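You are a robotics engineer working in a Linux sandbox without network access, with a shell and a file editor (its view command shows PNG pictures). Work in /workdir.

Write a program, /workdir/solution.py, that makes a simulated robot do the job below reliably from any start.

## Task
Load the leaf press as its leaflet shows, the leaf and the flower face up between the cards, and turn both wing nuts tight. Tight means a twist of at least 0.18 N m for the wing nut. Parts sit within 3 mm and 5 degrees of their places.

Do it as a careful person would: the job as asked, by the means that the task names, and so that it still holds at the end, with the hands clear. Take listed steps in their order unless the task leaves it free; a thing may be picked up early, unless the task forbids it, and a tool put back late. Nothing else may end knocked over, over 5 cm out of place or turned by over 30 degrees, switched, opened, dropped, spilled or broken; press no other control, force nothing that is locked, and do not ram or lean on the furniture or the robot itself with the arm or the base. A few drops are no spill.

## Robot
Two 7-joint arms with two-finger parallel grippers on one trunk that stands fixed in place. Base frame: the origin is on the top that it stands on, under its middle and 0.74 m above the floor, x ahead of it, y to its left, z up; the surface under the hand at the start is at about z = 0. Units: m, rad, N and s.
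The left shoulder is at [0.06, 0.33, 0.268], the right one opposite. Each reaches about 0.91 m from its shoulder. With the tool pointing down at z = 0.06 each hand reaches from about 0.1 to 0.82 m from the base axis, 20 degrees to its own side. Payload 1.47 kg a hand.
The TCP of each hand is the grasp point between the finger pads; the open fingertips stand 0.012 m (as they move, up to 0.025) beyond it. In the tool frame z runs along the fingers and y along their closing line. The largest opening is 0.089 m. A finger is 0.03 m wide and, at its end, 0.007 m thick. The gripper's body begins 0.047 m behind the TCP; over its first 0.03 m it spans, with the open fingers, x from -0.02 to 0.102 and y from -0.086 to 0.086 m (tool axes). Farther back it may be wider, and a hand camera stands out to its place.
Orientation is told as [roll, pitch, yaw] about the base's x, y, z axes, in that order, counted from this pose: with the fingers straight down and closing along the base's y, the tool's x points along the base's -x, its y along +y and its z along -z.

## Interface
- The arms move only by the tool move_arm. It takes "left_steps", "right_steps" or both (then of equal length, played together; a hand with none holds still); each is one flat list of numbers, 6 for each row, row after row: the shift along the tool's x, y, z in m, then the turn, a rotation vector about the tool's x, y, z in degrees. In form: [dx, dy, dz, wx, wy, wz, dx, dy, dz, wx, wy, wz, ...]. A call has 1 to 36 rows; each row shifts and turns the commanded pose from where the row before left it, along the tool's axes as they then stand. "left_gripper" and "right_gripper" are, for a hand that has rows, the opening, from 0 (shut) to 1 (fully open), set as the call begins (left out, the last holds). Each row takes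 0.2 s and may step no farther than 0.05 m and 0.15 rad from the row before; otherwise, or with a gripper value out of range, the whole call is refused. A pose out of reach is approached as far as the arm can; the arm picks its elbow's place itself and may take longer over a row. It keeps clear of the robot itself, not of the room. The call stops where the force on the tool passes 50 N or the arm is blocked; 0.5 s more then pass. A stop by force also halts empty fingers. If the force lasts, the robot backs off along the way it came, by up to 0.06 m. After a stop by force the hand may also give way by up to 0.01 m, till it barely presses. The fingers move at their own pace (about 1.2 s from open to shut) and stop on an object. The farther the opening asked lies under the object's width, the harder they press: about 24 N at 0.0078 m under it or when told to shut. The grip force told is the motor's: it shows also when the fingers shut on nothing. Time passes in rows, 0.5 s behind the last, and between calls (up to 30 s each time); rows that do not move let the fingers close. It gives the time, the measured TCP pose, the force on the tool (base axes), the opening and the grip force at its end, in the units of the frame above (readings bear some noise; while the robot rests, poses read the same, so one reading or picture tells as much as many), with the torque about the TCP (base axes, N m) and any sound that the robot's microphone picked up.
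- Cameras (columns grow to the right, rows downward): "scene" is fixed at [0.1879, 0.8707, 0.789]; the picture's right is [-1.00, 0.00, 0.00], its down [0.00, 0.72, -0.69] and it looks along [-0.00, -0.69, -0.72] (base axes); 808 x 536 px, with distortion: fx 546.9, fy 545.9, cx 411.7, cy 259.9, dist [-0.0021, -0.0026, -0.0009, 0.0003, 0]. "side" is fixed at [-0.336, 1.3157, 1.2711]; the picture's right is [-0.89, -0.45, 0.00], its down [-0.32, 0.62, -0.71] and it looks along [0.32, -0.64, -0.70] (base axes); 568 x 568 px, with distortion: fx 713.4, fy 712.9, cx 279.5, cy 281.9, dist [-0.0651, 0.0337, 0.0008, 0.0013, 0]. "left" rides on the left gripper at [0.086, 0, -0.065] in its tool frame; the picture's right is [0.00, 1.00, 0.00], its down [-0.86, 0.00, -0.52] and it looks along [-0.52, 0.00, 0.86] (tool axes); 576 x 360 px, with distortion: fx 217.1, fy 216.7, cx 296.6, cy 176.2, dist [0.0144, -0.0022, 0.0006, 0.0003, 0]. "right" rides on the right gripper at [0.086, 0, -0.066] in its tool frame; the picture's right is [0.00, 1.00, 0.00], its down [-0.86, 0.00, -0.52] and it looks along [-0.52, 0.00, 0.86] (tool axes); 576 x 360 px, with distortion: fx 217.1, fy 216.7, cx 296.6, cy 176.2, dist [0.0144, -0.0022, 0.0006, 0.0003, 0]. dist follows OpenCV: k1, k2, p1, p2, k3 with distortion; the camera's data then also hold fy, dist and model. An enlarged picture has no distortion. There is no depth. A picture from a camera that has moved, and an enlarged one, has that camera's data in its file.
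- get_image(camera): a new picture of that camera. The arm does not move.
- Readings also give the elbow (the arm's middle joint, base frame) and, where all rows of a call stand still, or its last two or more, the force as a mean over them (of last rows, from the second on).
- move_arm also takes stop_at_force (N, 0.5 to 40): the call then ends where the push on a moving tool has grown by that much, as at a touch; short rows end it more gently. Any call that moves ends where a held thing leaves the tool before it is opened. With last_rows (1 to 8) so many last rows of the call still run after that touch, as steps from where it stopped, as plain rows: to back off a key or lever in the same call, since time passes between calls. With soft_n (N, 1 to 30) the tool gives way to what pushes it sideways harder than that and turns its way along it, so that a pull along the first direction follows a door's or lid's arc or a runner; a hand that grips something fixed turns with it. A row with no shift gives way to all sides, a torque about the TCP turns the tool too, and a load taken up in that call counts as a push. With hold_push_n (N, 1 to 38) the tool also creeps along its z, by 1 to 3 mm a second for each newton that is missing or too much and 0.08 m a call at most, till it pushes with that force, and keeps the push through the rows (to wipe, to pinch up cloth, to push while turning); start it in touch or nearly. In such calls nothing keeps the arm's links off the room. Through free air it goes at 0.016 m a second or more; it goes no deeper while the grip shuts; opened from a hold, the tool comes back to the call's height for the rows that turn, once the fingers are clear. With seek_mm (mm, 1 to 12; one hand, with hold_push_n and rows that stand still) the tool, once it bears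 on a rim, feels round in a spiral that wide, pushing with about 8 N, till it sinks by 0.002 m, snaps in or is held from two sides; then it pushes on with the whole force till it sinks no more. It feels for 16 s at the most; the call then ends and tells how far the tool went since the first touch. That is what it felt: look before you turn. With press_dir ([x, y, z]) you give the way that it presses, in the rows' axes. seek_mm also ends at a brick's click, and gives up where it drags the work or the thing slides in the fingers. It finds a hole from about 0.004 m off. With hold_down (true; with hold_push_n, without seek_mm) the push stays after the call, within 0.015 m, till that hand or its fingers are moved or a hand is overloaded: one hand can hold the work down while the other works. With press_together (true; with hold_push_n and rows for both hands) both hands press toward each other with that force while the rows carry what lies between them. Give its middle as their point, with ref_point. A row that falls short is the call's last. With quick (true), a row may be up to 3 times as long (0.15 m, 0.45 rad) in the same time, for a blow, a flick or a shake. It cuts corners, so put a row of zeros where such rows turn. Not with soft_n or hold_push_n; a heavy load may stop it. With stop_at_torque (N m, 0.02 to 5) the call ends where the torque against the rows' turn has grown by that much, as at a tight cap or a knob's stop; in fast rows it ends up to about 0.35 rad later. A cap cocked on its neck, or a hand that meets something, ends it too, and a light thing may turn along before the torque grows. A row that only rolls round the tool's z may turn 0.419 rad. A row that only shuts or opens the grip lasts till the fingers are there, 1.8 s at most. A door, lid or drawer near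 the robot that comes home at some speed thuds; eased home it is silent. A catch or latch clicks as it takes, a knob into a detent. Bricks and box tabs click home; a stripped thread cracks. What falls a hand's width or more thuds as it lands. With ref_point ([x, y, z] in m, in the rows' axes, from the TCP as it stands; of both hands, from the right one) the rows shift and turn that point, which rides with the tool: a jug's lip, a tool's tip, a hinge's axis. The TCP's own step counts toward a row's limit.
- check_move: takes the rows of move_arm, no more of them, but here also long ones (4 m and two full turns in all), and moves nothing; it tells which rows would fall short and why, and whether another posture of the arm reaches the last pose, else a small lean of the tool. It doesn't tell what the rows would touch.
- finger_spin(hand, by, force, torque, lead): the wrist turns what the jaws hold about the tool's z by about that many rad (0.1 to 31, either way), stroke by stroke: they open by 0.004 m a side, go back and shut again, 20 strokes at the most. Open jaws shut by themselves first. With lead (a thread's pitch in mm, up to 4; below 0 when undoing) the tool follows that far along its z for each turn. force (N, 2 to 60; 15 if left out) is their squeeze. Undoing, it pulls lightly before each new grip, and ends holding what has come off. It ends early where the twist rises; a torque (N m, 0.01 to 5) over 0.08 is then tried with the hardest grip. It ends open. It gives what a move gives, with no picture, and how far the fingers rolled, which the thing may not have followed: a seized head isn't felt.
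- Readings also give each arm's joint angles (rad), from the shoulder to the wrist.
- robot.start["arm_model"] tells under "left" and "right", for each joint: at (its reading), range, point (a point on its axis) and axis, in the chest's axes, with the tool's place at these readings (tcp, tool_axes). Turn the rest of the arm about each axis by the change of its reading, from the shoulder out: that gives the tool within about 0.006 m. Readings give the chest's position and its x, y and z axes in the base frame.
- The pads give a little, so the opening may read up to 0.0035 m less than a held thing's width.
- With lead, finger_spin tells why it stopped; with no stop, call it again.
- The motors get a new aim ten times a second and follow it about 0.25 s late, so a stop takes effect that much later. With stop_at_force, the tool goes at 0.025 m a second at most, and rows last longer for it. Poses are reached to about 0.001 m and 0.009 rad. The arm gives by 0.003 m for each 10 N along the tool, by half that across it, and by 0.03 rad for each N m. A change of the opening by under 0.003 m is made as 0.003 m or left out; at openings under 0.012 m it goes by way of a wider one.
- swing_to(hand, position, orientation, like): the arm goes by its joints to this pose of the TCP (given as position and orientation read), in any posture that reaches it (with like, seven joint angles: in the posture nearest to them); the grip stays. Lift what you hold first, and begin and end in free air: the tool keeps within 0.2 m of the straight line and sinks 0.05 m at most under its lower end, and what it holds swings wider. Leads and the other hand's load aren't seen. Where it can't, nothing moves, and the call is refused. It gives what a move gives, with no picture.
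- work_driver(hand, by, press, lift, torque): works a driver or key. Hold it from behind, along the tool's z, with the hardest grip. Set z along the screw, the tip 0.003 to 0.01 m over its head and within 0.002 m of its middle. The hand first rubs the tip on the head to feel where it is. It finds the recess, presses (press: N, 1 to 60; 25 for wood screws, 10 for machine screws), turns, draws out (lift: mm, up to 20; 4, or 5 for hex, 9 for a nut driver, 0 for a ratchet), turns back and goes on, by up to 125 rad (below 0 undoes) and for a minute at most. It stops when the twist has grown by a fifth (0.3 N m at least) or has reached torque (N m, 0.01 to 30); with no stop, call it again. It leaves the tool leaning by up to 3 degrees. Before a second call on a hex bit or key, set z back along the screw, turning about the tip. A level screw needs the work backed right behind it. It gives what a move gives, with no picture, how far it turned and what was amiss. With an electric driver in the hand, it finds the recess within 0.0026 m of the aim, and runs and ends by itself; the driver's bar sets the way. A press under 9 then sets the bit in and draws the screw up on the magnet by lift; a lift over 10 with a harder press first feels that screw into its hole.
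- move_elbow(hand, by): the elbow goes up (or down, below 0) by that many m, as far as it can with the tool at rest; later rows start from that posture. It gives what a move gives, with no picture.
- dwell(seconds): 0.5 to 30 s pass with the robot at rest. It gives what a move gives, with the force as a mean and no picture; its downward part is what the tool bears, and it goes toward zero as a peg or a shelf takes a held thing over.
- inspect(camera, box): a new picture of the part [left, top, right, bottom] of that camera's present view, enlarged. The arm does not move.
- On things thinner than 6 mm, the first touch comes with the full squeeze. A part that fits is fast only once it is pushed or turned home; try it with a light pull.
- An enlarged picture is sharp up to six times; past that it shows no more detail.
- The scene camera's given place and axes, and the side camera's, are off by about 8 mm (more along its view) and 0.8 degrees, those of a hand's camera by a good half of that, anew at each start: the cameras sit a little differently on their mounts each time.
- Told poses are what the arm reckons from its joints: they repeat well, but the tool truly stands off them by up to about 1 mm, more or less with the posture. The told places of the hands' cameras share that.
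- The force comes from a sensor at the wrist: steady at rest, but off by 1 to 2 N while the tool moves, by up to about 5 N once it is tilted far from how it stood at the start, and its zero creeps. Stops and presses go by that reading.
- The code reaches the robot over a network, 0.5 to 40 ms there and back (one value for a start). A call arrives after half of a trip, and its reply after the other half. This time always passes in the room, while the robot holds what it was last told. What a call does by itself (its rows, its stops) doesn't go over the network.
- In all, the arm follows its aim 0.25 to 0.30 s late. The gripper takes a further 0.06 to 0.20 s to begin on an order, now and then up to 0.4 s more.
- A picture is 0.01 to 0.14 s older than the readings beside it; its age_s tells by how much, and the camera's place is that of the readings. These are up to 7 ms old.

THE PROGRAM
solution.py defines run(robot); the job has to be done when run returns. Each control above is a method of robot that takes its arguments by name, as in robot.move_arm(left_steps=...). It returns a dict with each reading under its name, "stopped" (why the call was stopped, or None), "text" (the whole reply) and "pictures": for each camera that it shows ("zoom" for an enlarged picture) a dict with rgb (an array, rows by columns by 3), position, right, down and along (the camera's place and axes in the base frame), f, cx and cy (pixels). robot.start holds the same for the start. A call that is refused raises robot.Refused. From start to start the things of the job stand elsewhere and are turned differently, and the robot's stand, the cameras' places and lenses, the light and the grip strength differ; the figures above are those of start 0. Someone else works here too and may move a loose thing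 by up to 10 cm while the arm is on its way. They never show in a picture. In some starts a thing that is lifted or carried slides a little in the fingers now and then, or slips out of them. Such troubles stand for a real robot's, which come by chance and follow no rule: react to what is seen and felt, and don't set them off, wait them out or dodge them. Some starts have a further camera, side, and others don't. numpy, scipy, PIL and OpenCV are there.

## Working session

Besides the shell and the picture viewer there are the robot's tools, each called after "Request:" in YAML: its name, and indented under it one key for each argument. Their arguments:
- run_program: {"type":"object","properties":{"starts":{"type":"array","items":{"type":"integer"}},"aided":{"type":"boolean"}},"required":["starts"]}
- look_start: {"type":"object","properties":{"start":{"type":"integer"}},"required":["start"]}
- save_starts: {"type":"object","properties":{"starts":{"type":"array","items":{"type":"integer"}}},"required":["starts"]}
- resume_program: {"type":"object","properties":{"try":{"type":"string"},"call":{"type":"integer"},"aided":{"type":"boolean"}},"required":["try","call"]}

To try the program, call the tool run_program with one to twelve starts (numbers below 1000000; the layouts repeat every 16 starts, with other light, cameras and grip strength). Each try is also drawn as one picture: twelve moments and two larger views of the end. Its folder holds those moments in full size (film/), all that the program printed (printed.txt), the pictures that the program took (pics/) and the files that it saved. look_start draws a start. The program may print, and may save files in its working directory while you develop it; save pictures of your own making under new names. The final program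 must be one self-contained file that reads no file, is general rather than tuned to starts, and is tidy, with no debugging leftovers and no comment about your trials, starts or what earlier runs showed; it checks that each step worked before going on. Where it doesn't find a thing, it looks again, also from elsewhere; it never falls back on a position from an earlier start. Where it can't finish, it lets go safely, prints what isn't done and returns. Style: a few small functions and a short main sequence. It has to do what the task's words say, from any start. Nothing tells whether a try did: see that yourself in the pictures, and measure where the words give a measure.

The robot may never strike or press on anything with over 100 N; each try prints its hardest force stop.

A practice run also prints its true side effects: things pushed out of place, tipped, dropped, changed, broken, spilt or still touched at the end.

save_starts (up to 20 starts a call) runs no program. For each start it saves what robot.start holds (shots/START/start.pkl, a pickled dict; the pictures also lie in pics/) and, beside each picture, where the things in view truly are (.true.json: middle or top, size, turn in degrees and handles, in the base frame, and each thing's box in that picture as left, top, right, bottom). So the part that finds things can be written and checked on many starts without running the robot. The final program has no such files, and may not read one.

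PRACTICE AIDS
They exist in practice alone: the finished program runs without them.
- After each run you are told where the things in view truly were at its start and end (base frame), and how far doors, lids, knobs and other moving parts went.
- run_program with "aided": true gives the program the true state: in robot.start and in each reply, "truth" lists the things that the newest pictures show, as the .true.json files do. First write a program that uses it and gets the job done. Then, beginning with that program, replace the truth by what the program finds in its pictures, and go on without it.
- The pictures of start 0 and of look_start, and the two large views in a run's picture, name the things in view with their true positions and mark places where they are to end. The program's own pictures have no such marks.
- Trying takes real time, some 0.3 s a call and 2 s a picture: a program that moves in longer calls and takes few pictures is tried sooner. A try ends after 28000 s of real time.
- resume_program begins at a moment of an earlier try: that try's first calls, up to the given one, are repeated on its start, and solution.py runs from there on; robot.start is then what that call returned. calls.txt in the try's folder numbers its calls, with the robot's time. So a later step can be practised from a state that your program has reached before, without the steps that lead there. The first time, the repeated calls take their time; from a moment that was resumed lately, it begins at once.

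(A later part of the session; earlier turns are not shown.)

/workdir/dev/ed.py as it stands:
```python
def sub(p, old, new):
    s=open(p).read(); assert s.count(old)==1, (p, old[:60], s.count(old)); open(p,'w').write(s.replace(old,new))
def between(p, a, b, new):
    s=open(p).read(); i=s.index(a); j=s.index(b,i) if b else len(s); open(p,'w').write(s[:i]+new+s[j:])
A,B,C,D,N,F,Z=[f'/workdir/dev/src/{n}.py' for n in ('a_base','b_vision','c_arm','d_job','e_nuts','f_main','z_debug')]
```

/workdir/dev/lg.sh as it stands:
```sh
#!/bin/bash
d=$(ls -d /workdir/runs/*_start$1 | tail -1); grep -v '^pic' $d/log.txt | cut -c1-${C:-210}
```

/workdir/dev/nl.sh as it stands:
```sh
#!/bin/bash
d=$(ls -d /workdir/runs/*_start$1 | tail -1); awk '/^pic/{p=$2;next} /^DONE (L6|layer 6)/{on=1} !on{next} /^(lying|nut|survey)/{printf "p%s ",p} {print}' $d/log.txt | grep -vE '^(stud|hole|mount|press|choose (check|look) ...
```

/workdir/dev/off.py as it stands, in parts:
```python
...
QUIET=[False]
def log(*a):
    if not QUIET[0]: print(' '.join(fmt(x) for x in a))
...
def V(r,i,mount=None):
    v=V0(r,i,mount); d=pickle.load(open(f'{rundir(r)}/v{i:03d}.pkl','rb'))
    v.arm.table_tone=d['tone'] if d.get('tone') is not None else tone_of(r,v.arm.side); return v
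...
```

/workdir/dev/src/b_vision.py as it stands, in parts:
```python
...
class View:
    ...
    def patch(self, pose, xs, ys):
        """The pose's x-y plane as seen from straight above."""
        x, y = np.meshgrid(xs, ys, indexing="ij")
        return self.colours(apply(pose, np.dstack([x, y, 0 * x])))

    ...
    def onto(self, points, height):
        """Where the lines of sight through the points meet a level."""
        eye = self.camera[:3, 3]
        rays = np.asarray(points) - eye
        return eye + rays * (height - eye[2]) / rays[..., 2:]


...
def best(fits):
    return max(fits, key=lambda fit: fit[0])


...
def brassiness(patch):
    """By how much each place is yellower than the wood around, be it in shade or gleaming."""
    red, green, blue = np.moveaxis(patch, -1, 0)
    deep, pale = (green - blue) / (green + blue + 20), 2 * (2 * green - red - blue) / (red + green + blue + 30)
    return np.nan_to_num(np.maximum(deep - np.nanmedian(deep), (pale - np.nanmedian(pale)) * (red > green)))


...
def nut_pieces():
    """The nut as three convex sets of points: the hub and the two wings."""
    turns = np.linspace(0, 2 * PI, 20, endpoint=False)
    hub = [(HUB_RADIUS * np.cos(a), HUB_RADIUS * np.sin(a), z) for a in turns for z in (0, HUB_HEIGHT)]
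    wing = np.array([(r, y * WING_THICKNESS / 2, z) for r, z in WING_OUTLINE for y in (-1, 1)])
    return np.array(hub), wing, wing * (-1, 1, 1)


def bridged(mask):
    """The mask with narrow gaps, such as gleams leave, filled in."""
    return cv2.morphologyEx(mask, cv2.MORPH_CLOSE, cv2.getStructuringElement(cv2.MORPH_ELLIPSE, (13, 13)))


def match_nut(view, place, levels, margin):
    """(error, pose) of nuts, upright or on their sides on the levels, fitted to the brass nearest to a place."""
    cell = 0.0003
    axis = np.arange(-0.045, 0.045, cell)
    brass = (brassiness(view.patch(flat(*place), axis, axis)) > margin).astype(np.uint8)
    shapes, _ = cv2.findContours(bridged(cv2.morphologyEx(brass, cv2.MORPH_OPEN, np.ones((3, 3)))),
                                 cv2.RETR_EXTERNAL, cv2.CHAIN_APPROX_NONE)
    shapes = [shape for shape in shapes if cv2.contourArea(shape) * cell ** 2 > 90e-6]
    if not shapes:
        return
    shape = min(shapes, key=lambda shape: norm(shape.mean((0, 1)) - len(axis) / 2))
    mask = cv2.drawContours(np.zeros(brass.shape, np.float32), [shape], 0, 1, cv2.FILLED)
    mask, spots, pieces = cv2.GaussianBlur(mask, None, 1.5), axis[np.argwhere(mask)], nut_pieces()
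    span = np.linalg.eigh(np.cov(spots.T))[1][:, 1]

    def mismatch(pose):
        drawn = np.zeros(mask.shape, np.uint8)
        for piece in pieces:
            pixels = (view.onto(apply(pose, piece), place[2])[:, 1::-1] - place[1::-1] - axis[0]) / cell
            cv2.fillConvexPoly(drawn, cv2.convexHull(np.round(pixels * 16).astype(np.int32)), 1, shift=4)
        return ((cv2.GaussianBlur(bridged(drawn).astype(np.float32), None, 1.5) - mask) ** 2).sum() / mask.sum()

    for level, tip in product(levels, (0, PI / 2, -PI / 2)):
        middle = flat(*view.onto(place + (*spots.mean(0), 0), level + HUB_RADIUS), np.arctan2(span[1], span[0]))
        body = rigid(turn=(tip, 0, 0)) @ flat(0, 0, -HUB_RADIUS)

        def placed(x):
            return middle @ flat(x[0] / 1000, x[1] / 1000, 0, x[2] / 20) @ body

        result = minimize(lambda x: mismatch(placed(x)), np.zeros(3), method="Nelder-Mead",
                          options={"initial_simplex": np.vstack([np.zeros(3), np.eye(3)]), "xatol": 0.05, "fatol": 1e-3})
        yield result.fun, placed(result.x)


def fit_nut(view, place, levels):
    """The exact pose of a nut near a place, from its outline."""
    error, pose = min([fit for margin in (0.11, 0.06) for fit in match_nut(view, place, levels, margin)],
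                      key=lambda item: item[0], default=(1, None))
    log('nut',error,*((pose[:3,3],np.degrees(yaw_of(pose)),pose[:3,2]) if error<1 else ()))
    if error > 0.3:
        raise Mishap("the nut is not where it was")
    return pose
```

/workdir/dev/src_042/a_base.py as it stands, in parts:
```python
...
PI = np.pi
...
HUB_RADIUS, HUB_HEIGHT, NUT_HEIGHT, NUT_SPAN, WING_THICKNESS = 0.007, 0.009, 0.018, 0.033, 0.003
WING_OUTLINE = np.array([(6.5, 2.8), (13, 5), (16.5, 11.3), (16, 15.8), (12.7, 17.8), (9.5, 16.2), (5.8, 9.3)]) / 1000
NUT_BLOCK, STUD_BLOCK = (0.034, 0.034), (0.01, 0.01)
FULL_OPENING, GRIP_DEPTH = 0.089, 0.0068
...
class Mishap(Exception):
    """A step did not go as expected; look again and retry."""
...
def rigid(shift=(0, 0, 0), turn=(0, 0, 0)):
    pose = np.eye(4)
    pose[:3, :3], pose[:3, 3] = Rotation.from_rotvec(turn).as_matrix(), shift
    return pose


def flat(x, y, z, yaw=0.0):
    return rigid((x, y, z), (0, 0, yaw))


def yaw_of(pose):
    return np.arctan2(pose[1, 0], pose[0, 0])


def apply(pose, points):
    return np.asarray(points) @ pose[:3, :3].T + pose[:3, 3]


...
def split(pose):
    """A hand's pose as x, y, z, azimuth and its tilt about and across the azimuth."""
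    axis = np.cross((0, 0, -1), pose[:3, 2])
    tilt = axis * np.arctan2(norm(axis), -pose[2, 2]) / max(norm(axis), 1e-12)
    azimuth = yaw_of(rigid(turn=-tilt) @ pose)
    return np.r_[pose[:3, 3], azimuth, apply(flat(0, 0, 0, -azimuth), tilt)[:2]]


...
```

Request:
run_program:
  starts: [93,94,107]
  aided: true

```text
start 93: the program ran to its end; ended at 2496 s after 1480 calls; force stops 0; side effects: none; picture: runs/044_start93/film.png
truly, at the start (base frame, m): press base middle [0.191, -0.161, 0.027], turned -179.0 degrees; corrugated card middle [0.207, 0.047, 0.016], turned -18.0 degrees; leaf blotter middle [0.275, -0.369, 0.016], turned -2.0 degrees; corrugated card middle [0.234, 0.128, 0.016], turned -18.0 degrees; flower blotter middle [0.179, -0.035, 0.016], turned -18.0 degrees; corrugated card middle [0.279, -0.283, 0.016], turned -2.0 degrees; top board middle [0.335, 0.348, 0.006], turned 169.0 degrees; wing nut middle [0.403, -0.029, 0.007], turned -169.0 degrees; wing nut middle [0.333, -0.17, 0.007], turned -40.0 degrees; short slatted rest middle [0.277, -0.326, 0.007], turned -92.0 degrees; root brew flagon middle [0.377, -0.575, 0.068], turned -90.0 degrees; airlock bell middle [0.252, -0.525, 0.016], turned -90.0 degrees; leaf press leaflet middle [0.578, -0.136, 0.133], turned -85.0 degrees; long slatted rest middle [0.22, 0.088, 0.007], turned -108.0 degrees; yellow bung middle [0.262, -0.595, 0.014], turned -90.0 degrees; yellow airlock cap middle [0.417, -0.66, 0.006], turned -90.0 degrees
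truly, at the end (base frame, m): press base middle [0.165, -0.155, 0.027], turned 158.0 degrees; corrugated card middle [0.166, -0.154, 0.032], turned -22.0 degrees; leaf blotter middle [0.165, -0.155, 0.021], turned -22.0 degrees; corrugated card middle [0.164, -0.154, 0.025], turned -22.0 degrees; flower blotter middle [0.165, -0.154, 0.028], turned -22.0 degrees; corrugated card middle [0.164, -0.155, 0.018], turned -22.0 degrees; top board middle [0.165, -0.156, 0.04], turned 158.0 degrees; wing nut middle [0.245, -0.187, 0.055], turned 78.0 degrees; wing nut middle [0.085, -0.122, 0.055], turned 121.0 degrees; short slatted rest middle [0.277, -0.326, 0.007], turned -92.0 degrees; long slatted rest middle [0.22, 0.088, 0.007], turned -108.0 degrees; leaf press leaflet middle [0.578, -0.136, 0.133], turned -85.0 degrees; mesh screen middle [0.357, 0.633, 0.06], turned 0.0 degrees; mesh screen middle [0.357, 0.597, 0.06], turned 0.0 degrees; mesh screen middle [0.357, 0.561, 0.06], turned 0.0 degrees; screen stand middle [0.357, 0.615, 0.018], turned -90.0 degrees

start 94: the program ran to its end; ended at 2035 s after 1066 calls; force stops 0; side effects: none; picture: runs/044_start94/film.png
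truly, at the start (base frame, m): press base middle [0.272, 0.047, 0.027], turned -92.0 degrees; corrugated card middle [0.339, 0.314, 0.016], turned 0.0 degrees; leaf blotter middle [0.221, -0.212, 0.016], turned -11.0 degrees; corrugated card middle [0.34, 0.4, 0.016], turned 0.0 degrees; flower blotter middle [0.339, 0.228, 0.016], turned 0.0 degrees; corrugated card middle [0.237, -0.127, 0.016], turned -11.0 degrees; top board middle [0.403, 0.533, 0.019], turned -125.0 degrees; wing nut middle [0.355, 0.117, 0.007], turned -133.0 degrees; wing nut middle [0.383, 0.0, 0.007], turned 137.0 degrees; long slatted rest middle [0.339, 0.357, 0.007], turned -90.0 degrees; leaf press leaflet middle [0.587, 0.146, 0.133], turned -80.0 degrees; short slatted rest middle [0.229, -0.17, 0.007], turned -101.0 degrees; root brew flagon middle [0.377, -0.375, 0.068], turned -90.0 degrees; airlock bell middle [0.252, -0.325, 0.016], turned -90.0 degrees
truly, at the end (base frame, m): press base middle [0.272, 0.047, 0.027], turned -92.0 degrees; corrugated card middle [0.272, 0.046, 0.025], turned -92.0 degrees; leaf blotter middle [0.273, 0.046, 0.021], turned 88.0 degrees; corrugated card middle [0.272, 0.047, 0.032], turned -92.0 degrees; flower blotter middle [0.272, 0.046, 0.028], turned 88.0 degrees; corrugated card middle [0.273, 0.047, 0.018], turned 88.0 degrees; top board middle [0.272, 0.047, 0.04], turned 88.0 degrees; wing nut middle [0.361, 0.02, 0.007], turned -179.0 degrees; wing nut middle [0.382, 0.001, 0.007], turned 138.0 degrees; short slatted rest middle [0.229, -0.17, 0.007], turned -101.0 degrees; mesh screen middle [0.357, 0.761, 0.06], turned 0.0 degrees; airlock bell middle [0.252, -0.325, 0.016], turned -90.0 degrees; leaf press leaflet middle [0.587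, 0.146, 0.133], turned -80.0 degrees; screen stand middle [0.357, 0.815, 0.018], turned -90.0 degrees; root brew flagon middle [0.377, -0.375, 0.068], turned -90.0 degrees; yellow bung middle [0.262, -0.395, 0.014], turned -90.0 degrees
Not done: N1 and all after it.

start 107: the program ran to its end; ended at 2096 s after 1220 calls; force stops 0; side effects: none; picture: runs/044_start107/film.png
truly, at the start (base frame, m): press base middle [0.196, -0.077, 0.027], turned 111.0 degrees; corrugated card middle [0.224, 0.185, 0.016], turned -9.0 degrees; leaf blotter middle [0.25, -0.355, 0.016], turned 6.0 degrees; corrugated card middle [0.238, 0.27, 0.016], turned -9.0 degrees; flower blotter middle [0.21, 0.1, 0.016], turned -9.0 degrees; corrugated card middle [0.241, -0.27, 0.016], turned 6.0 degrees; top board middle [0.234, 0.372, 0.02], turned 175.0 degrees; wing nut middle [0.334, -0.087, 0.007], turned -50.0 degrees; wing nut middle [0.319, -0.144, 0.007], turned 7.0 degrees; leaf press leaflet middle [0.556, -0.135, 0.133], turned -85.0 degrees; root brew flagon middle [0.327, -0.525, 0.068], turned -90.0 degrees; short slatted rest middle [0.245, -0.312, 0.007], turned -84.0 degrees; long slatted rest middle [0.231, 0.227, 0.007], turned -99.0 degrees; airlock bell middle [0.202, -0.475, 0.016], turned -90.0 degrees; yellow airlock cap middle [0.367, -0.61, 0.006], turned -90.0 degrees; yellow bung middle [0.212, -0.545, 0.014], turned -90.0 degrees
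truly, at the end (base frame, m): press base middle [0.179, -0.078, 0.027], turned 119.0 degrees; corrugated card middle [0.18, -0.078, 0.018], turned -61.0 degrees; leaf blotter middle [0.18, -0.077, 0.021], turned -61.0 degrees; corrugated card middle [0.18, -0.077, 0.025], turned -61.0 degrees; flower blotter middle [0.18, -0.078, 0.028], turned -61.0 degrees; corrugated card middle [0.18, -0.077, 0.032], turned 120.0 degrees; top board middle [0.18, -0.078, 0.04], turned 119.0 degrees; wing nut middle [0.322, -0.022, 0.006], turned 89.0 degrees; wing nut middle [0.172, -0.086, 0.052], turned -34.0 degrees; leaf press leaflet middle [0.556, -0.135, 0.133], turned -85.0 degrees; short slatted rest middle [0.245, -0.312, 0.007], turned -84.0 degrees; red airlock middle [0.367, -0.702, 0.051], turned -90.0 degrees; long slatted rest middle [0.231, 0.228, 0.007], turned -99.0 degrees; airlock block middle [0.367, -0.74, 0.017], turned -90.0 degrees; root brew flagon middle [0.327, -0.525, 0.068], turned -90.0 degrees; yellow airlock cap middle [0.367, -0.61, 0.006], turned -90.0 degrees
Not done: N1 and all after it.
```

```bash
cd /workdir/dev; for s in 93 94 107; do echo == $s;  ./lg.sh $s | grep -E 'MISHAP (L|mak|find)' | cut -c1-100; ./nl.sh $s | grep -vE '^(p[0-9]+ survey|DROPPED)' | head -60 | cut -c1-110; done
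```

```text
== 93
DONE L6 551.9 477
p64 nut 0.018 [0.339 -0.163 0.007] 139.4 [-0.650 -0.759 0.]
choose take nut 1 left 0.017 [0.324 -0.180 0.026 -2.279 -0. -0.] 4
action move_nut 0.033 0.004
p65 nut 0.017 [0.339 -0.163 0.007] 140.3 [-0.638 -0.769 0.]
took 0.032 0.033 21.2 0.002 0.004 [-0.2 -0.3 0]
MISHAP N1 test drop
p72 nut 0.011 [0.404 -0.038 0.007] -169.7 [-0.178 0.984 0.]
choose take nut 1 right 0.015 [0.400 -0.016 0.026 1.750 -0. -0.] 6
action move_nut 0.033 0.004
p73 nut 0.005 [0.405 -0.038 0.007] -169.3 [-0.186 0.982 0.]
took 0.032 0.033 21.7 0.002 0.004 [0.6 0 0]
p74 nut 0.009 [0.169 -0.141 0.045] 177.9 [0. 0. 1.]
choose take nut 1 left 0.014 [0.169 -0.141 0.080 3.104 -0. 0.] 8
action fit_on 1
p75 nut 0.013 [0.170 -0.142 0.045] 177.9 [0. 0. 1.]
took 0.003 0.003 19.1 0 0 [-0.4 -0.1 0]
MISHAP N1 test drop
p82 nut 0.014 [0.170 -0.141 0.045] 177.5 [0. 0. 1.]
choose take nut 1 right 0.014 [0.170 -0.141 0.080 -0.043 -0. 0.] 8
action fit_on 1
p83 nut 0.008 [0.17 -0.142 0.045] 177.6 [0. 0. 1.]
took 0.003 0.003 18.8 0 0 [0.7 0.2 0]
MISHAP N1 the right arm : the held thing left the tool
p90 nut 0.032 [0.170 -0.143 0.045] 177.3 [0. 0. 1.]
choose take nut 1 right 0.017 [0.170 -0.143 0.080 -0.046 -0. 0.] 8
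action fit_on 1
p91 nut 0.009 [0.17 -0.143 0.045] 177.3 [0. 0. 1.]
took 0.003 0.003 19.4 0 0 [0.3 -0.3 -0.3]
sunk 0.002 [-2.7 -2.5 9.4] [[[0.17 -0.15] 164] [[0.253 -0.173] 135]]
DONE N1 946.1 1326
p93 nut 0.080 [0.270 -0.116 0.007] 55.15 [0.820 -0.571 0.]
choose take nut 2 left 0.065 [0.283 -0.112 0.026 -2.179 -0. 0.] 4
action move_nut 0.017 0.012
p94 nut 0.132 [0.270 -0.116 0.007] 55.19 [0.821 -0.570 0.]
took 0.014 0.017 21.8 0.001 0.003 [-0.1 -1.1 2.5]
MISHAP N2 test drop
p101 nut 0.145 [0.262 -0.099 0.007] -165.4 [-0.251 0.967 0.]
choose take nut 2 right 0.068 [0.261 -0.089 0.026 2.827 -0. 0.] 4
action move_nut 0.025 0.012
p102 nut 0.102 [0.262 -0.098 0.007] -164.8 [-0.261 0.965 0.]
took 0.016 0.025 21.8 0.001 0.003 [-0.7 0.6 4.7]
MISHAP N2 test drop
p109 nut 0.062 [0.244 -0.092 0.007] 100.3 [0.984 0.178 0.]
choose take nut 2 left 0.075 [0.252 -0.088 0.026 -0.314 -0. -0.] 4
action move_nut 0.030 0.012
p110 nut 0.042 [0.244 -0.092 0.007] 99.36 [0.986 0.162 0.]
MISHAP N2 the left arm : the held thing left the tool
p117 nut 0.064 [0.251 -0.091 0.007] 122.2 [0.845 0.533 0.]
choose take nut 2 right 0.068 [0.261 -0.091 0.026 2.133 -0. 0.] 4
action move_nut 0.017 0.012
p118 nut 0.026 [0.250 -0.091 0.007] 120.9 [0.857 0.514 0.]
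took 0.017 0.017 21.5 0.002 0.003 [0.2 0.5 -0.5]
p119 nut 0.011 [0.161 -0.149 0.052] 73.53 [0.958 -0.283 0.]
choose take nut 2 right 0.025 [0.182 -0.155 0.071 -0.287 -0. 0.] 6
action move_nut 0.033 0.004
p120 nut 0.043 [0.161 -0.149 0.052] 71.67 [0.949 -0.314 0.]
took 0.032 0.033 21.5 0.002 0.004 [0.7 0.4 -0.3]
MISHAP N2 the right arm : the held thing left the tool
p127 nut 0.041 [0.170 -0.147 0.045] 111.5 [0. 0. 1.]
== 94
MISHAP L2 the fingers did not close on the part
DONE L6 675 426.8
p74 nut 0.024 [0.361 0.111 0.007] 47.22 [-0.733 0.679 0.]
choose take nut 1 left 0.047 [0.354 0.117 0.026 0.824 -0. 0.] 4
action move_nut 0.017 0.012
p75 nut 0.026 [0.361 0.111 0.007] 47.74 [-0.740 0.672 0.]
took 0.017 0.017 27.8 0.001 0.003 [0.4 -0.7 0.5]
MISHAP N1 test drop
p82 nut 0.412 [0.371 0.026 0.021] 151.3 [-0.480 -0.877 0.]
MISHAP N1 the nut is not where it was
p89 nut 0.423 [0.372 0.025 0.021] 148.2 [-0.526 -0.850 0.]
MISHAP N1 the nut is not where it was
p96 nut 0.406 [0.370 0.026 0.021] 149.5 [-0.507 -0.861 0.]
MISHAP N1 the nut is not where it was
p103 nut 0.353 [0.371 0.025 0.021] 148.5 [-0.522 -0.852 0.]
MISHAP N1 the nut is not where it was
p110 nut 0.412 [0.372 0.024 0.021] 149.2 [-0.511 -0.859 0.]
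MISHAP N1 the nut is not where it was
p117 nut 0.371 [0.371 0.025 0.021] 149 [-0.514 -0.857 0.]
MISHAP N1 the nut is not where it was
p124 nut 0.349 [0.376 -0.004 0.007] 139.5 [0.648 0.760 0.]
MISHAP N1 the nut is not where it was
p131 nut 0.417 [0.371 0.024 0.021] 150.3 [-0.495 -0.868 0.]
MISHAP N1 the nut is not where it was
p138 nut 0.413 [0.373 -0.001 0.021] 134.9 [0.708 0.705 0.]
MISHAP N1 the nut is not where it was
p145 nut 0.431 [0.369 0.024 0.021] 148.6 [-0.521 -0.853 0.]
MISHAP N1 the nut is not where it was
p152 nut 0.417 [0.370 0.025 0.021] 147.3 [-0.540 -0.841 0.]
MISHAP N1 the nut is not where it was
p159 nut 0.416 [0.372 0.024 0.021] 149.4 [-0.508 -0.861 0.]
MISHAP N1 the nut is not where it was
p166 nut 0.328 [0.371 0.025 0.021] 147.6 [-0.536 -0.844 0.]
MISHAP N1 the nut is not where it was
p173 nut 0.38 [0.377 -0.005 0.007] 141.5 [0.622 0.783 0.]
MISHAP N1 the nut is not where it was
p180 nut 0.419 [0.371 0.025 0.021] 149.1 [-0.514 -0.857 0.]
MISHAP N1 the nut is not where it was
== 107
MISHAP L2 the right arm stopped short: stopped in row 1 (right hand): the held thing left the tool; 
MISHAP L2 the left arm stopped short: stopped in row 9 (left hand): the held thing left the tool; th
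MISHAP L6 the board does not sit right in the fingers
DONE L6 1122 1040
p110 nut 0.032 [0.340 -0.080 0.007] 130.5 [-0.760 -0.649 0.]
choose take nut 1 left 0.048 [0.334 -0.085 0.026 -2.435 -0. -0.] 4
action move_nut 0.033 0.012
p111 nut 0.028 [0.340 -0.081 0.007] 129.8 [-0.768 -0.639 0.]
took 0.032 0.033 21.5 0.002 0.004 [-0.1 0.3 0.8]
MISHAP N1 test drop
p118 nut 0.021 [0.318 -0.135 0.007] -173.4 [0.114 -0.993 0.]
choose take nut 1 right 0.013 [0.320 -0.157 0.026 -1.456 -0. 0.] 4
action move_nut 0.033 0.004
p119 nut 0.004 [0.317 -0.134 0.007] -172.7 [0.126 -0.991 0.]
took 0.032 0.033 20.9 0.001 0.004 [0 0.4 -0.4]
MISHAP N1 test drop
p126 nut 0.096 [0.295 -0.086 0.007] 84.78 [0.995 -0.091 0.]
choose take nut 1 right 0.018 [0.317 -0.088 0.026 -0.091 -0. -0.] 6
action move_nut 0.033 0.004
p127 nut 0.075 [0.295 -0.086 0.007] 84.31 [0.995 -0.099 0.]
took 0.032 0.033 21.1 0.001 0.004 [-0.4 -0.4 -0.4]
p128 nut 0.159 [0.179 -0.076 0.052] 90.14 [1. 0.002 0.]
choose take nut 1 left 0.017 [0.202 -0.076 0.071 0.002 -0. -0.] 5
action move_nut 0.033 0.004
p129 nut 0.091 [0.180 -0.076 0.052] 90.96 [0.999 0.016 0.]
took 0.032 0.033 20.9 0.002 0.004 [-0.1 1.1 0.5]
p130 nut 0.159 [0.176 -0.077 0.052] 118.3 [-0.880 -0.474 0.]
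choose take nut 1 left 0.018 [0.156 -0.087 0.071 -2.646 -0. 0.] 5
action move_nut 0.033 0.004
p131 nut 0.110 [0.175 -0.077 0.052] 119.1 [-0.873 -0.486 0.]
took 0.032 0.033 21.4 0.002 0.004 [0.2 0.7 0.7]
p132 nut 0.139 [0.175 -0.078 0.052] 116.4 [-0.895 -0.445 0.]
choose take nut 1 left 0.023 [0.154 -0.088 0.071 -2.680 -0. -0.] 5
action move_nut 0.033 0.004
p133 nut 0.102 [0.174 -0.078 0.052] 116.4 [-0.895 -0.444 0.]
took 0.032 0.033 21.3 0.002 0.004 [0.1 0.7 0.1]
p134 nut 0.150 [0.176 -0.077 0.052] 117.3 [-0.888 -0.459 0.]
choose take nut 1 left 0.036 [0.156 -0.087 0.071 -2.664 -0. -0.] 5
action move_nut 0.033 0.004
p135 nut 0.105 [0.175 -0.077 0.052] 116.9 [-0.892 -0.451 0.]
took 0.032 0.033 20.8 0.002 0.004 [-0.1 0.9 0.8]
p136 nut 0.146 [0.176 -0.078 0.052] 120.1 [-0.864 -0.501 0.]
choose take nut 1 right 0.057 [0.170 -0.081 0.071 0.525 -0. 0.] 4
action move_nut 0.033 0.012
p137 nut 0.148 [0.176 -0.078 0.052] 119.9 [-0.866 -0.498 0.]
took 0.032 0.033 21.9 0.002 0.004 [-0.1 0.2 -0.2]
p138 nut 0.159 [0.170 -0.075 0.052] 77.69 [0.977 -0.213 0.]
choose take nut 1 right 0.022 [0.192 -0.080 0.071 -0.214 -0. 0.] 4
action move_nut 0.033 0.004
p139 nut 0.068 [0.170 -0.075 0.052] 75.19 [0.966 -0.255 0.]
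took 0.032 0.033 21.3 0.002 0.004 [-0.1 0.1 -0.6]
p140 nut 0.150 [0.180 -0.076 0.052] 90.97 [0.999 0.016 0.]
choose take nut 1 right 0.027 [0.202 -0.076 0.071 0.016 -0. 0.] 4
action move_nut 0.033 0.004
p141 nut 0.070 [0.180 -0.077 0.052] 91.13 [0.999 0.019 0.]
took 0.032 0.033 21.8 0.002 0.004 [0 0 -0.2]
p142 nut 0.146 [0.180 -0.076 0.052] 89.31 [0.999 -0.012 0.]
choose take nut 1 left 0.039 [0.202 -0.076 0.071 -0.012 -0. 0.] 4
action move_nut 0.033 0.004
p143 nut 0.092 [0.180 -0.077 0.052] 90.52 [1. 0.009 0.]
took 0.032 0.033 21.1 0.002 0.004 [-0.2 0.8 0.8]
p144 nut 0.116 [0.177 -0.077 0.052] 148.9 [-0.517 -0.855 0.]
choose take nut 1 left 0.021 [0.165 -0.097 0.071 -2.114 -0. 0.] 4
```

```bash
cd /workdir/dev; cp -r src src_044; ./lg.sh 107 | awk '/DONE L5/{on=1} /DONE L6/{on=0} on' | grep -E '^(lying|in hand|MISHAP|action|lowered)' | cut -c1-110; python - <<'E'
from ed import *
between(B,'def match_nut','def fit_nut','''def match_nut(view, place, levels, margin):
    """(match, pose) of nuts that stand, lie or lean on their wings on the levels, fitted to the brass near a place."""
    cell = 0.0003
    axis = np.arange(-150, 151) * cell
    brass = (brassiness(view.patch(flat(*place), axis, axis)) > margin).astype(np.uint8)
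    shapes, _ = cv2.findContours(bridged(cv2.morphologyEx(brass, cv2.MORPH_OPEN, np.ones((3, 3)))),
                                 cv2.RETR_EXTERNAL, cv2.CHAIN_APPROX_NONE)
    mask = cv2.GaussianBlur(cv2.drawContours(np.zeros(brass.shape, np.float32), shapes, -1, 1, cv2.FILLED), None, 1.5)
    pieces, remoteness = nut_pieces(), 4 * np.hypot(*np.meshgrid(axis, axis))

    def stencil(pose):
        """Positive within the nut's outline and negative on a rim around it."""
        drawn = np.zeros(mask.shape, np.uint8)
        for piece in pieces:
            pixels = (view.onto(apply(pose, piece), place[2])[:, 1::-1] - place[1::-1] - axis[0]) / cell
            cv2.fillConvexPoly(drawn, cv2.convexHull(np.round(pixels * 16).astype(np.int32)), 1, shift=4)
        drawn = bridged(drawn)
        return (2.0 * drawn - cv2.dilate(drawn, BRUSH)) / max(drawn.sum(), 1)

    for level, tip in product(levels, (0, PI / 2, PI / 2 + NUT_DROOP)):
        def placed(x):
            middle = view.onto(place + (x[0] / 1000, x[1] / 1000, 0), level + HUB_RADIUS)
            return flat(*middle, x[2] / 20) @ rigid(turn=(tip, 0, 0)) @ flat(0, 0, -HUB_RADIUS)

        turns = np.arange(0, 2 * PI if tip else PI, PI / 12) * 20
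        scores = np.array([cv2.filter2D(mask, -1, stencil(placed((0, 0, turn)))[70:-70, 70:-70],
                                        borderType=cv2.BORDER_CONSTANT) for turn in turns]) - remoteness
        k, i, j = np.unravel_index(scores.argmax(), scores.shape)
        rough = np.array([axis[i] * 1000, axis[j] * 1000, turns[k]])
        result = minimize(lambda x: -(stencil(placed(x)) * mask).sum(), rough, method="Nelder-Mead",
                          options={"initial_simplex": np.vstack([rough, rough + np.eye(3)]), "xatol": 0.05, "fatol": 1e-3})
        yield -result.fun - remoteness[i, j], placed(result.x)


''')
between(B,'def fit_nut',None,'''def fit_nut(view, place, levels):
    """The exact pose of a nut near a place, from its outline."""
    match, pose = best([fit for margin in (0.11, 0.06) for fit in match_nut(view, place, levels, margin)])
    log('nut',match,pose[:3,3],np.degrees(yaw_of(pose)),pose[:3,2])
    if match < 0.5:
        raise Mishap("the nut is not where it was")
    return pose


''')
sub(B,"cv2.MORPH_CLOSE, cv2.getStructuringElement(cv2.MORPH_ELLIPSE, (13, 13)))","cv2.MORPH_CLOSE, BRUSH)")
sub(A,"NUT_BLOCK, STUD_BLOCK =","NUT_DROOP = 0.56  # a lying nut may tip over by this angle onto its wings\nBRUSH = cv2.getStructuringElement(cv2.MORPH_ELLIPSE, (13, 13))\nNUT_BLOCK, STUD_BLOCK =")
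E
cat > t31.py <<'E'
import off
from off import *
import re,random,time
QUIET[0]=True
cases=[]
for d in sorted(glob.glob('/workdir/runs/0[34]*_start*')):
    r=d.split('/')[-1]
    if not glob.glob(d+'/log.txt') or r>'045': continue
    for l in open(d+'/log.txt'):
        if l.startswith('pic'): p=int(l.split()[1])
        if l.startswith('nut'):
            x=[float(a) for a in re.findall(r'-?\d+\.?\d*(?:e-?\d+)?',l)]
            if len(x)>4: cases.append((r,p,x))
random.seed(2)
good=[c for c in cases if c[2][0]<0.06]; mid=[c for c in cases if 0.06<=c[2][0]<0.3]; bad=[c for c in cases if c[2][0]>=0.3]
print(len(good),len(mid),len(bad))
for group in (random.sample(good,16),random.sample(mid,14),random.sample(bad,12)):
  for r,p,x in group:
    v=V(r,p); t=time.time(); place=np.array([x[1]+0.003,x[2]-0.002,0.052 if x[3]>0.04 else 0.007])
    fits=sorted([fit for m in (0.11,0.06) for fit in match_nut(v,place,(0.045,) if x[3]>0.04 else (0,0.014),m)],key=lambda f:-f[0])
    m,pose=fits[0]; alt=next(f for f in fits if abs(f[1][2,2]-pose[2,2])>0.1)[0]
    T=[t_ for t_ in v.truth if t_['name']=='wing nut']; T=min(T,key=lambda t:norm(np.array(t['centre'][:2])-pose[:2,3])) if T else None
    print(r[:3],r[9:],p,'old %.2f new %.2f alt %.2f'%(x[0],m,alt),'d',np.round((pose[:3,3]-x[1:4])*1e3,1),'yaw %.1f'%(((np.degrees(yaw_of(pose))-x[4])+90)%180-90),'az %.2f'%pose[2,2],'T',T and (T['tilt'],int(norm(np.array(T['centre'])-apply(pose,(0,0,0.009)))*1e3)))
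  print(time.time()-t)
E
python t31.py
```

```text
lying board 0.9896 [0.2347 0.3719 0.0263] 174.8 [0.383  0.1015] err(1 -0 0) tilt 0
action load_slab
lying board 0.9821 [0.2341 0.3723 0.0264] 174.9 [-0.0312  0.4674] err(0 0 0) tilt 0
in hand 0.6071 [-0.0221  0.1936 -0.7594] [  0.122  237.1322  -8.0583]
MISHAP L6 the board does not sit right in the fingers
lying board 0.9531 [0.2372 0.3735 0.0255] 173.8 [0.3663 0.1607] err(0 -1 -0) tilt 0
action load_slab
lying board 0.9554 [0.2374 0.3734 0.0258] 173.7 [0.4117 0.1646] err(0 -1 -0) tilt 0
in hand 0.9074 [-0.0013  0.3072  0.1324] [ 0.0026 44.1601 -2.061 ]
lowered 0.0007345 [0.4 0.4 1.2] [-0.01 0.12 -0.01]
172 85 30
030 50 79 old 0.03 new 0.83 alt 0.60 d [ 0. -0. -0.] yaw -0.1 az 1.00 T None
030 52 62 old 0.04 new 0.81 alt 0.56 d [ 0.  -0.2 -0. ] yaw -0.0 az 1.00 T None
030 52 60 old 0.00 new 0.86 alt 0.82 d [ 0. -0.  0.] yaw -0.3 az 0.00 T None
042 89 201 old 0.04 new 0.82 alt 0.79 d [-0.1 -0.1  0. ] yaw -0.5 az 0.00 T (90, 0)
030 58 57 old 0.03 new 0.83 alt 0.56 d [-0.   0.1 -0. ] yaw -0.2 az 1.00 T None
044 94 75 old 0.03 new 0.82 alt 0.76 d [-0.3 -0.3  0. ] yaw -1.8 az 0.00 T (90, 1)
042 89 145 old 0.04 new 0.82 alt 0.79 d [-0.1 -0.1  0. ] yaw 0.3 az 0.00 T (90, 0)
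042 89 88 old 0.05 new 0.81 alt 0.78 d [-0.1 -0.2  0. ] yaw 0.8 az 0.00 T (90, 0)
044 93 82 old 0.01 new 0.85 alt 0.58 d [ 0.1  0.  -0. ] yaw 0.6 az 1.00 T (0, 1)
042 88 121 old 0.04 new 0.80 alt 0.56 d [ 0.1  0.  -0. ] yaw 0.3 az 1.00 T (0, 1)
030 50 73 old 0.01 new 0.87 alt 0.81 d [ 0.3 -0.   0. ] yaw -0.9 az 0.00 T None
044 107 119 old 0.00 new 0.88 alt 0.82 d [-0.1 -0.1  0. ] yaw 0.1 az 0.00 T (90, 0)
030 54 101 old 0.03 new 0.82 alt 0.79 d [ 0.1 -0.   0. ] yaw -0.1 az 0.00 T None
042 91 163 old 0.03 new 0.82 alt 0.79 d [ 0.2 -0.   0. ] yaw 0.6 az 0.00 T (90, 0)
044 93 127 old 0.04 new 0.82 alt 0.58 d [-0.1  0.  -0. ] yaw -0.0 az 1.00 T (0, 1)
042 91 115 old 0.03 new 0.82 alt 0.79 d [0.1 0.1 0. ] yaw 0.9 az 0.00 T (90, 1)
2.453042507171631
044 107 140 old 0.15 new 0.89 alt 0.78 d [ 2.  -0.3  3.7] yaw 0.4 az -0.53 T (122, 1)
042 92 85 old 0.28 new 0.85 alt 0.76 d [4.9 3.3 7. ] yaw -25.4 az 0.00 T (90, 0)
044 107 144 old 0.12 new 0.87 alt 0.78 d [-0.9 -1.1  3.7] yaw 0.6 az -0.53 T (122, 1)
044 107 131 old 0.11 new 0.84 alt 0.78 d [-1.  -1.2  3.7] yaw -1.8 az -0.53 T (122, 1)
044 107 139 old 0.07 new 0.89 alt 0.83 d [ 1.3 -0.3  3.7] yaw -0.4 az -0.53 T (122, 1)
042 88 236 old 0.07 new 0.87 alt 0.80 d [-0.3  1.3  3.7] yaw 0.6 az -0.53 T (122, 0)
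042 88 102 old 0.08 new 0.87 alt 0.79 d [-0.4  1.3  3.7] yaw 0.0 az -0.53 T (122, 0)
042 88 95 old 0.07 new 0.87 alt 0.80 d [-0.4  1.3  3.7] yaw 0.2 az -0.53 T (122, 0)
042 92 75 old 0.17 new 0.77 alt 0.69 d [-0.9 -0.7  3.7] yaw 0.0 az -0.53 T (73, 3)
044 107 134 old 0.15 new 0.87 alt 0.76 d [-1.6 -0.9  3.7] yaw -0.6 az -0.53 T (122, 1)
042 89 112 old 0.07 new 0.79 alt 0.76 d [ 0.1 -0.   0. ] yaw 0.1 az 0.00 T (90, 1)
042 92 93 old 0.27 new 0.83 alt 0.73 d [ 1.4 -1.6 -0. ] yaw -10.4 az 0.00 T (90, 0)
044 107 129 old 0.09 new 0.89 alt 0.81 d [1.4 0.3 3.7] yaw -0.2 az -0.53 T (122, 1)
044 107 142 old 0.15 new 0.89 alt 0.78 d [ 1.9 -0.2  3.7] yaw 0.7 az -0.53 T (122, 1)
1.3005385398864746
042 92 139 old 0.60 new 0.77 alt 0.73 d [  5.8 -18.1   3.7] yaw -42.5 az -0.53 T (72, 11)
044 94 96 old 0.41 new 0.76 alt 0.70 d [ -7.9   2.2 -14. ] yaw 30.3 az 0.00 T (90, 1)
044 94 180 old 0.42 new 0.73 alt 0.72 d [ -9.1   3.5 -14. ] yaw 31.8 az 0.00 T (90, 1)
042 92 154 old 0.33 new 0.84 alt 0.76 d [-3.1  3.8 17.7] yaw 1.5 az -0.53 T (72, 11)
044 94 159 old 0.42 new 0.73 alt 0.72 d [-10.4   4.4 -14. ] yaw 34.3 az 0.00 T (90, 1)
042 89 79 old 0.31 new 0.51 alt 0.50 d [-7.   2.6 -0. ] yaw -31.0 az 1.00 T (90, 51)
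044 94 166 old 0.33 new 0.75 alt 0.72 d [-10.5   4.8 -14. ] yaw 35.7 az 0.00 T (90, 1)
042 92 176 old 0.64 new 0.77 alt 0.71 d [  4.9 -17.2 -10.3] yaw -36.8 az -0.53 T (72, 3)
044 94 138 old 0.41 new 0.82 alt 0.74 d [ 0.1 -0.2 -0. ] yaw 0.6 az 0.00 T (90, 14)
042 92 132 old 0.59 new 0.85 alt 0.75 d [ 1.1 -4.4  7. ] yaw 2.8 az 0.00 T (90, 0)
044 94 89 old 0.42 new 0.73 alt 0.71 d [-0.6  0.7 -0. ] yaw 2.0 az 0.00 T (90, 15)
044 94 110 old 0.41 new 0.74 alt 0.72 d [-10.3   5.1 -14. ] yaw 35.1 az 0.00 T (90, 1)
2.7608988285064697
```

```bash
cd /workdir/dev; wc -l src/*.py; cat mk.sh; cat src/a_base.py
```

```text
  136 src/a_base.py
  363 src/b_vision.py
  175 src/c_arm.py
  589 src/d_job.py
  252 src/e_nuts.py
   29 src/f_main.py
   47 src/m_drop.py
   19 src/m_nuts.py
   17 src/m_t.py
   35 src/z_debug.py
 1662 total
#!/bin/bash
cd /workdir/dev/src; cat a_base.py b_vision.py c_arm.py d_job.py $(ls e_nuts.py 2>/dev/null) ${1:-f_main.py} z_debug.py > /workdir/solution.py; python -m pyflakes /workdir/solution.py 2>/dev/null; python -c "import ast;ast.parse(open('/workdir/solution.py').read())"
"""Load the leaf press (card, leaf, card, flower, card, top board) and turn both wing nuts tight.

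Everything is found with the hand cameras. Poses are 4 x 4 matrices in the base frame. A slab's frame lies
in the middle of its top face with x along it; a nut's lies in its bottom face with x along its wings.
"""
from collections import Counter
from contextlib import suppress
from copy import copy
from dataclasses import dataclass
from itertools import product

import cv2
import numpy as np
from numpy.linalg import inv, norm
from scipy.optimize import least_squares, minimize
from scipy.spatial.transform import Rotation

PI = np.pi
ORDER = ("card", "leaf", "card", "flower", "card", "board")
SIZE = {"base": (0.21, 0.072, 0.015), "board": (0.2, 0.056, 0.012), "card": (0.2, 0.056, 0.004),
        "leaf": (0.2, 0.056, 0.003), "flower": (0.2, 0.056, 0.003)}
# brightness and warmth of colour against the table's, as tones() gives them
TONES = (("wood", 0.22, 0.145), ("wood", 0.45, 0.055), ("wood", 0.65, -0.02), ("leaf", 0.75, -0.25),
         ("flower", 0.5, -0.6), ("table", 0, 0.01), ("rest", 0.2, -0.03), ("grey", 0, -0.25), ("blue", -0.1, -0.6))
SLAB_VIEW = (0.26, 0.12)
REST_TOP, RAIL_X, RAIL_BLOCK = 0.014, 0.06, (0.014, 0.076)
STUD_X, STUD_TOP, STUD_TIP_RADIUS, HOLE_RADIUS = 0.086, 0.054, 0.002, 0.0039
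HUB_RADIUS, HUB_HEIGHT, NUT_HEIGHT, NUT_SPAN, WING_THICKNESS = 0.007, 0.009, 0.018, 0.033, 0.003
WING_OUTLINE = np.array([(6.5, 2.8), (13, 5), (16.5, 11.3), (16, 15.8), (12.7, 17.8), (9.5, 16.2), (5.8, 9.3)]) / 1000
NUT_DROOP = 0.56  # a lying nut may tip over by this angle onto its wings
BRUSH = cv2.getStructuringElement(cv2.MORPH_ELLIPSE, (13, 13))
NUT_BLOCK, STUD_BLOCK = (0.034, 0.034), (0.01, 0.01)
FULL_OPENING, GRIP_DEPTH = 0.089, 0.0068
LANE_X = 0.29  # between the arms' columns and the leaflet a hand can turn with its load
CARRY_HEIGHT, NUT_CARRY_HEIGHT, LOOK_HEIGHT, SURVEY_HEIGHT = 0.086, 0.11, 0.15, 0.33
PITCH, TIGHT_TWIST, LEAST_TWIST = 0.001, 0.32, 0.23
TRIES = 20


class Mishap(Exception):
    """A step did not go as expected; look again and retry."""


class Unfinished(Exception):
    """The job cannot be finished."""


@dataclass(eq=False)
class Thing:
    kind: str
    pose: np.ndarray


# ---------------------------------------------------------------- geometry

def wrap(angle):
    return (angle + PI) % (2 * PI) - PI


def rigid(shift=(0, 0, 0), turn=(0, 0, 0)):
    pose = np.eye(4)
    pose[:3, :3], pose[:3, 3] = Rotation.from_rotvec(turn).as_matrix(), shift
    return pose


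def flat(x, y, z, yaw=0.0):
    return rigid((x, y, z), (0, 0, yaw))


def yaw_of(pose):
    return np.arctan2(pose[1, 0], pose[0, 0])


def apply(pose, points):
    return np.asarray(points) @ pose[:3, :3].T + pose[:3, 3]


def apart(a, b):
    """Distance between two poses, seen from above."""
    return norm(a[:2, 3] - b[:2, 3])


def facing(pose, direction):
    """The pose, turned end for end if need be so that its x points rather along the direction."""
    return pose if pose[:3, 0] @ direction >= 0 else pose @ flat(0, 0, 0, PI)


def hand(x, y, z, azimuth=0.0, lean=0.0):
    """A hand pointing down with its camera toward the azimuth; leaning raises the camera."""
    return flat(x, y, z, azimuth) @ rigid(turn=(PI, 0, 0)) @ rigid(turn=(0, lean, 0))


def split(pose):
    """A hand's pose as x, y, z, azimuth and its tilt about and across the azimuth."""
    axis = np.cross((0, 0, -1), pose[:3, 2])
    tilt = axis * np.arctan2(norm(axis), -pose[2, 2]) / max(norm(axis), 1e-12)
    azimuth = yaw_of(rigid(turn=-tilt) @ pose)
    return np.r_[pose[:3, 3], azimuth, apply(flat(0, 0, 0, -azimuth), tilt)[:2]]


def join(q):
    return flat(*q[:4]) @ rigid(turn=(q[4], q[5], 0)) @ hand(0, 0, 0)


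def between(waypoints, step, turn):
    """Poses along the waypoints (as from split), at most a step and a turn apart."""
    poses = []
    for a, b in zip(waypoints, waypoints[1:]):
        count = int(np.ceil(max(norm((b - a)[:3]) / step, norm((b - a)[3:]) / turn)))
        poses += [join(a + (b - a) * (i + 1) / count) for i in range(count)]
    return poses


def nut_middle(pose):
    return apply(pose, (0, 0, HUB_RADIUS))


def fingertip(opening):
    """How far the fingertips stand beyond the TCP."""
    return np.interp(opening, (0, 0.014, 0.033, 0.056, 0.07, 0.089), (0.0244, 0.0253, 0.0245, 0.0218, 0.0187, 0.012))


def hand_points(opening):
    """Points that fill the fingers, knuckles, body, camera and wrist, in the tool frame."""
    gap, tip, knuckle = opening / 2, fingertip(opening), 0.055 + 0.35 * opening
    boxes = [((-0.015, 0.015), (gap, gap + 0.007), (tip - 0.007, tip)),
             ((-0.015, 0.015), (gap, gap + 0.015), (-0.02, tip - 0.007)),
             ((-0.015, 0.015), (0, knuckle), (-0.08, -0.04)),
             ((-0.037, 0.037), (0, 0.052), (-0.185, -0.047)),
             ((0.03, 0.108), (0, 0.022), (-0.1, -0.06)),
             ((-0.057, -0.035), (0, 0.025), (-0.12, -0.082)),
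             ((-0.05, 0.05), (0, 0.05), (-0.3, -0.185))]
    half = np.vstack([list(product(*[np.linspace(*span, 3) for span in box])) for box in boxes])
    return np.vstack([half, half * (1, -1, 1)])
```

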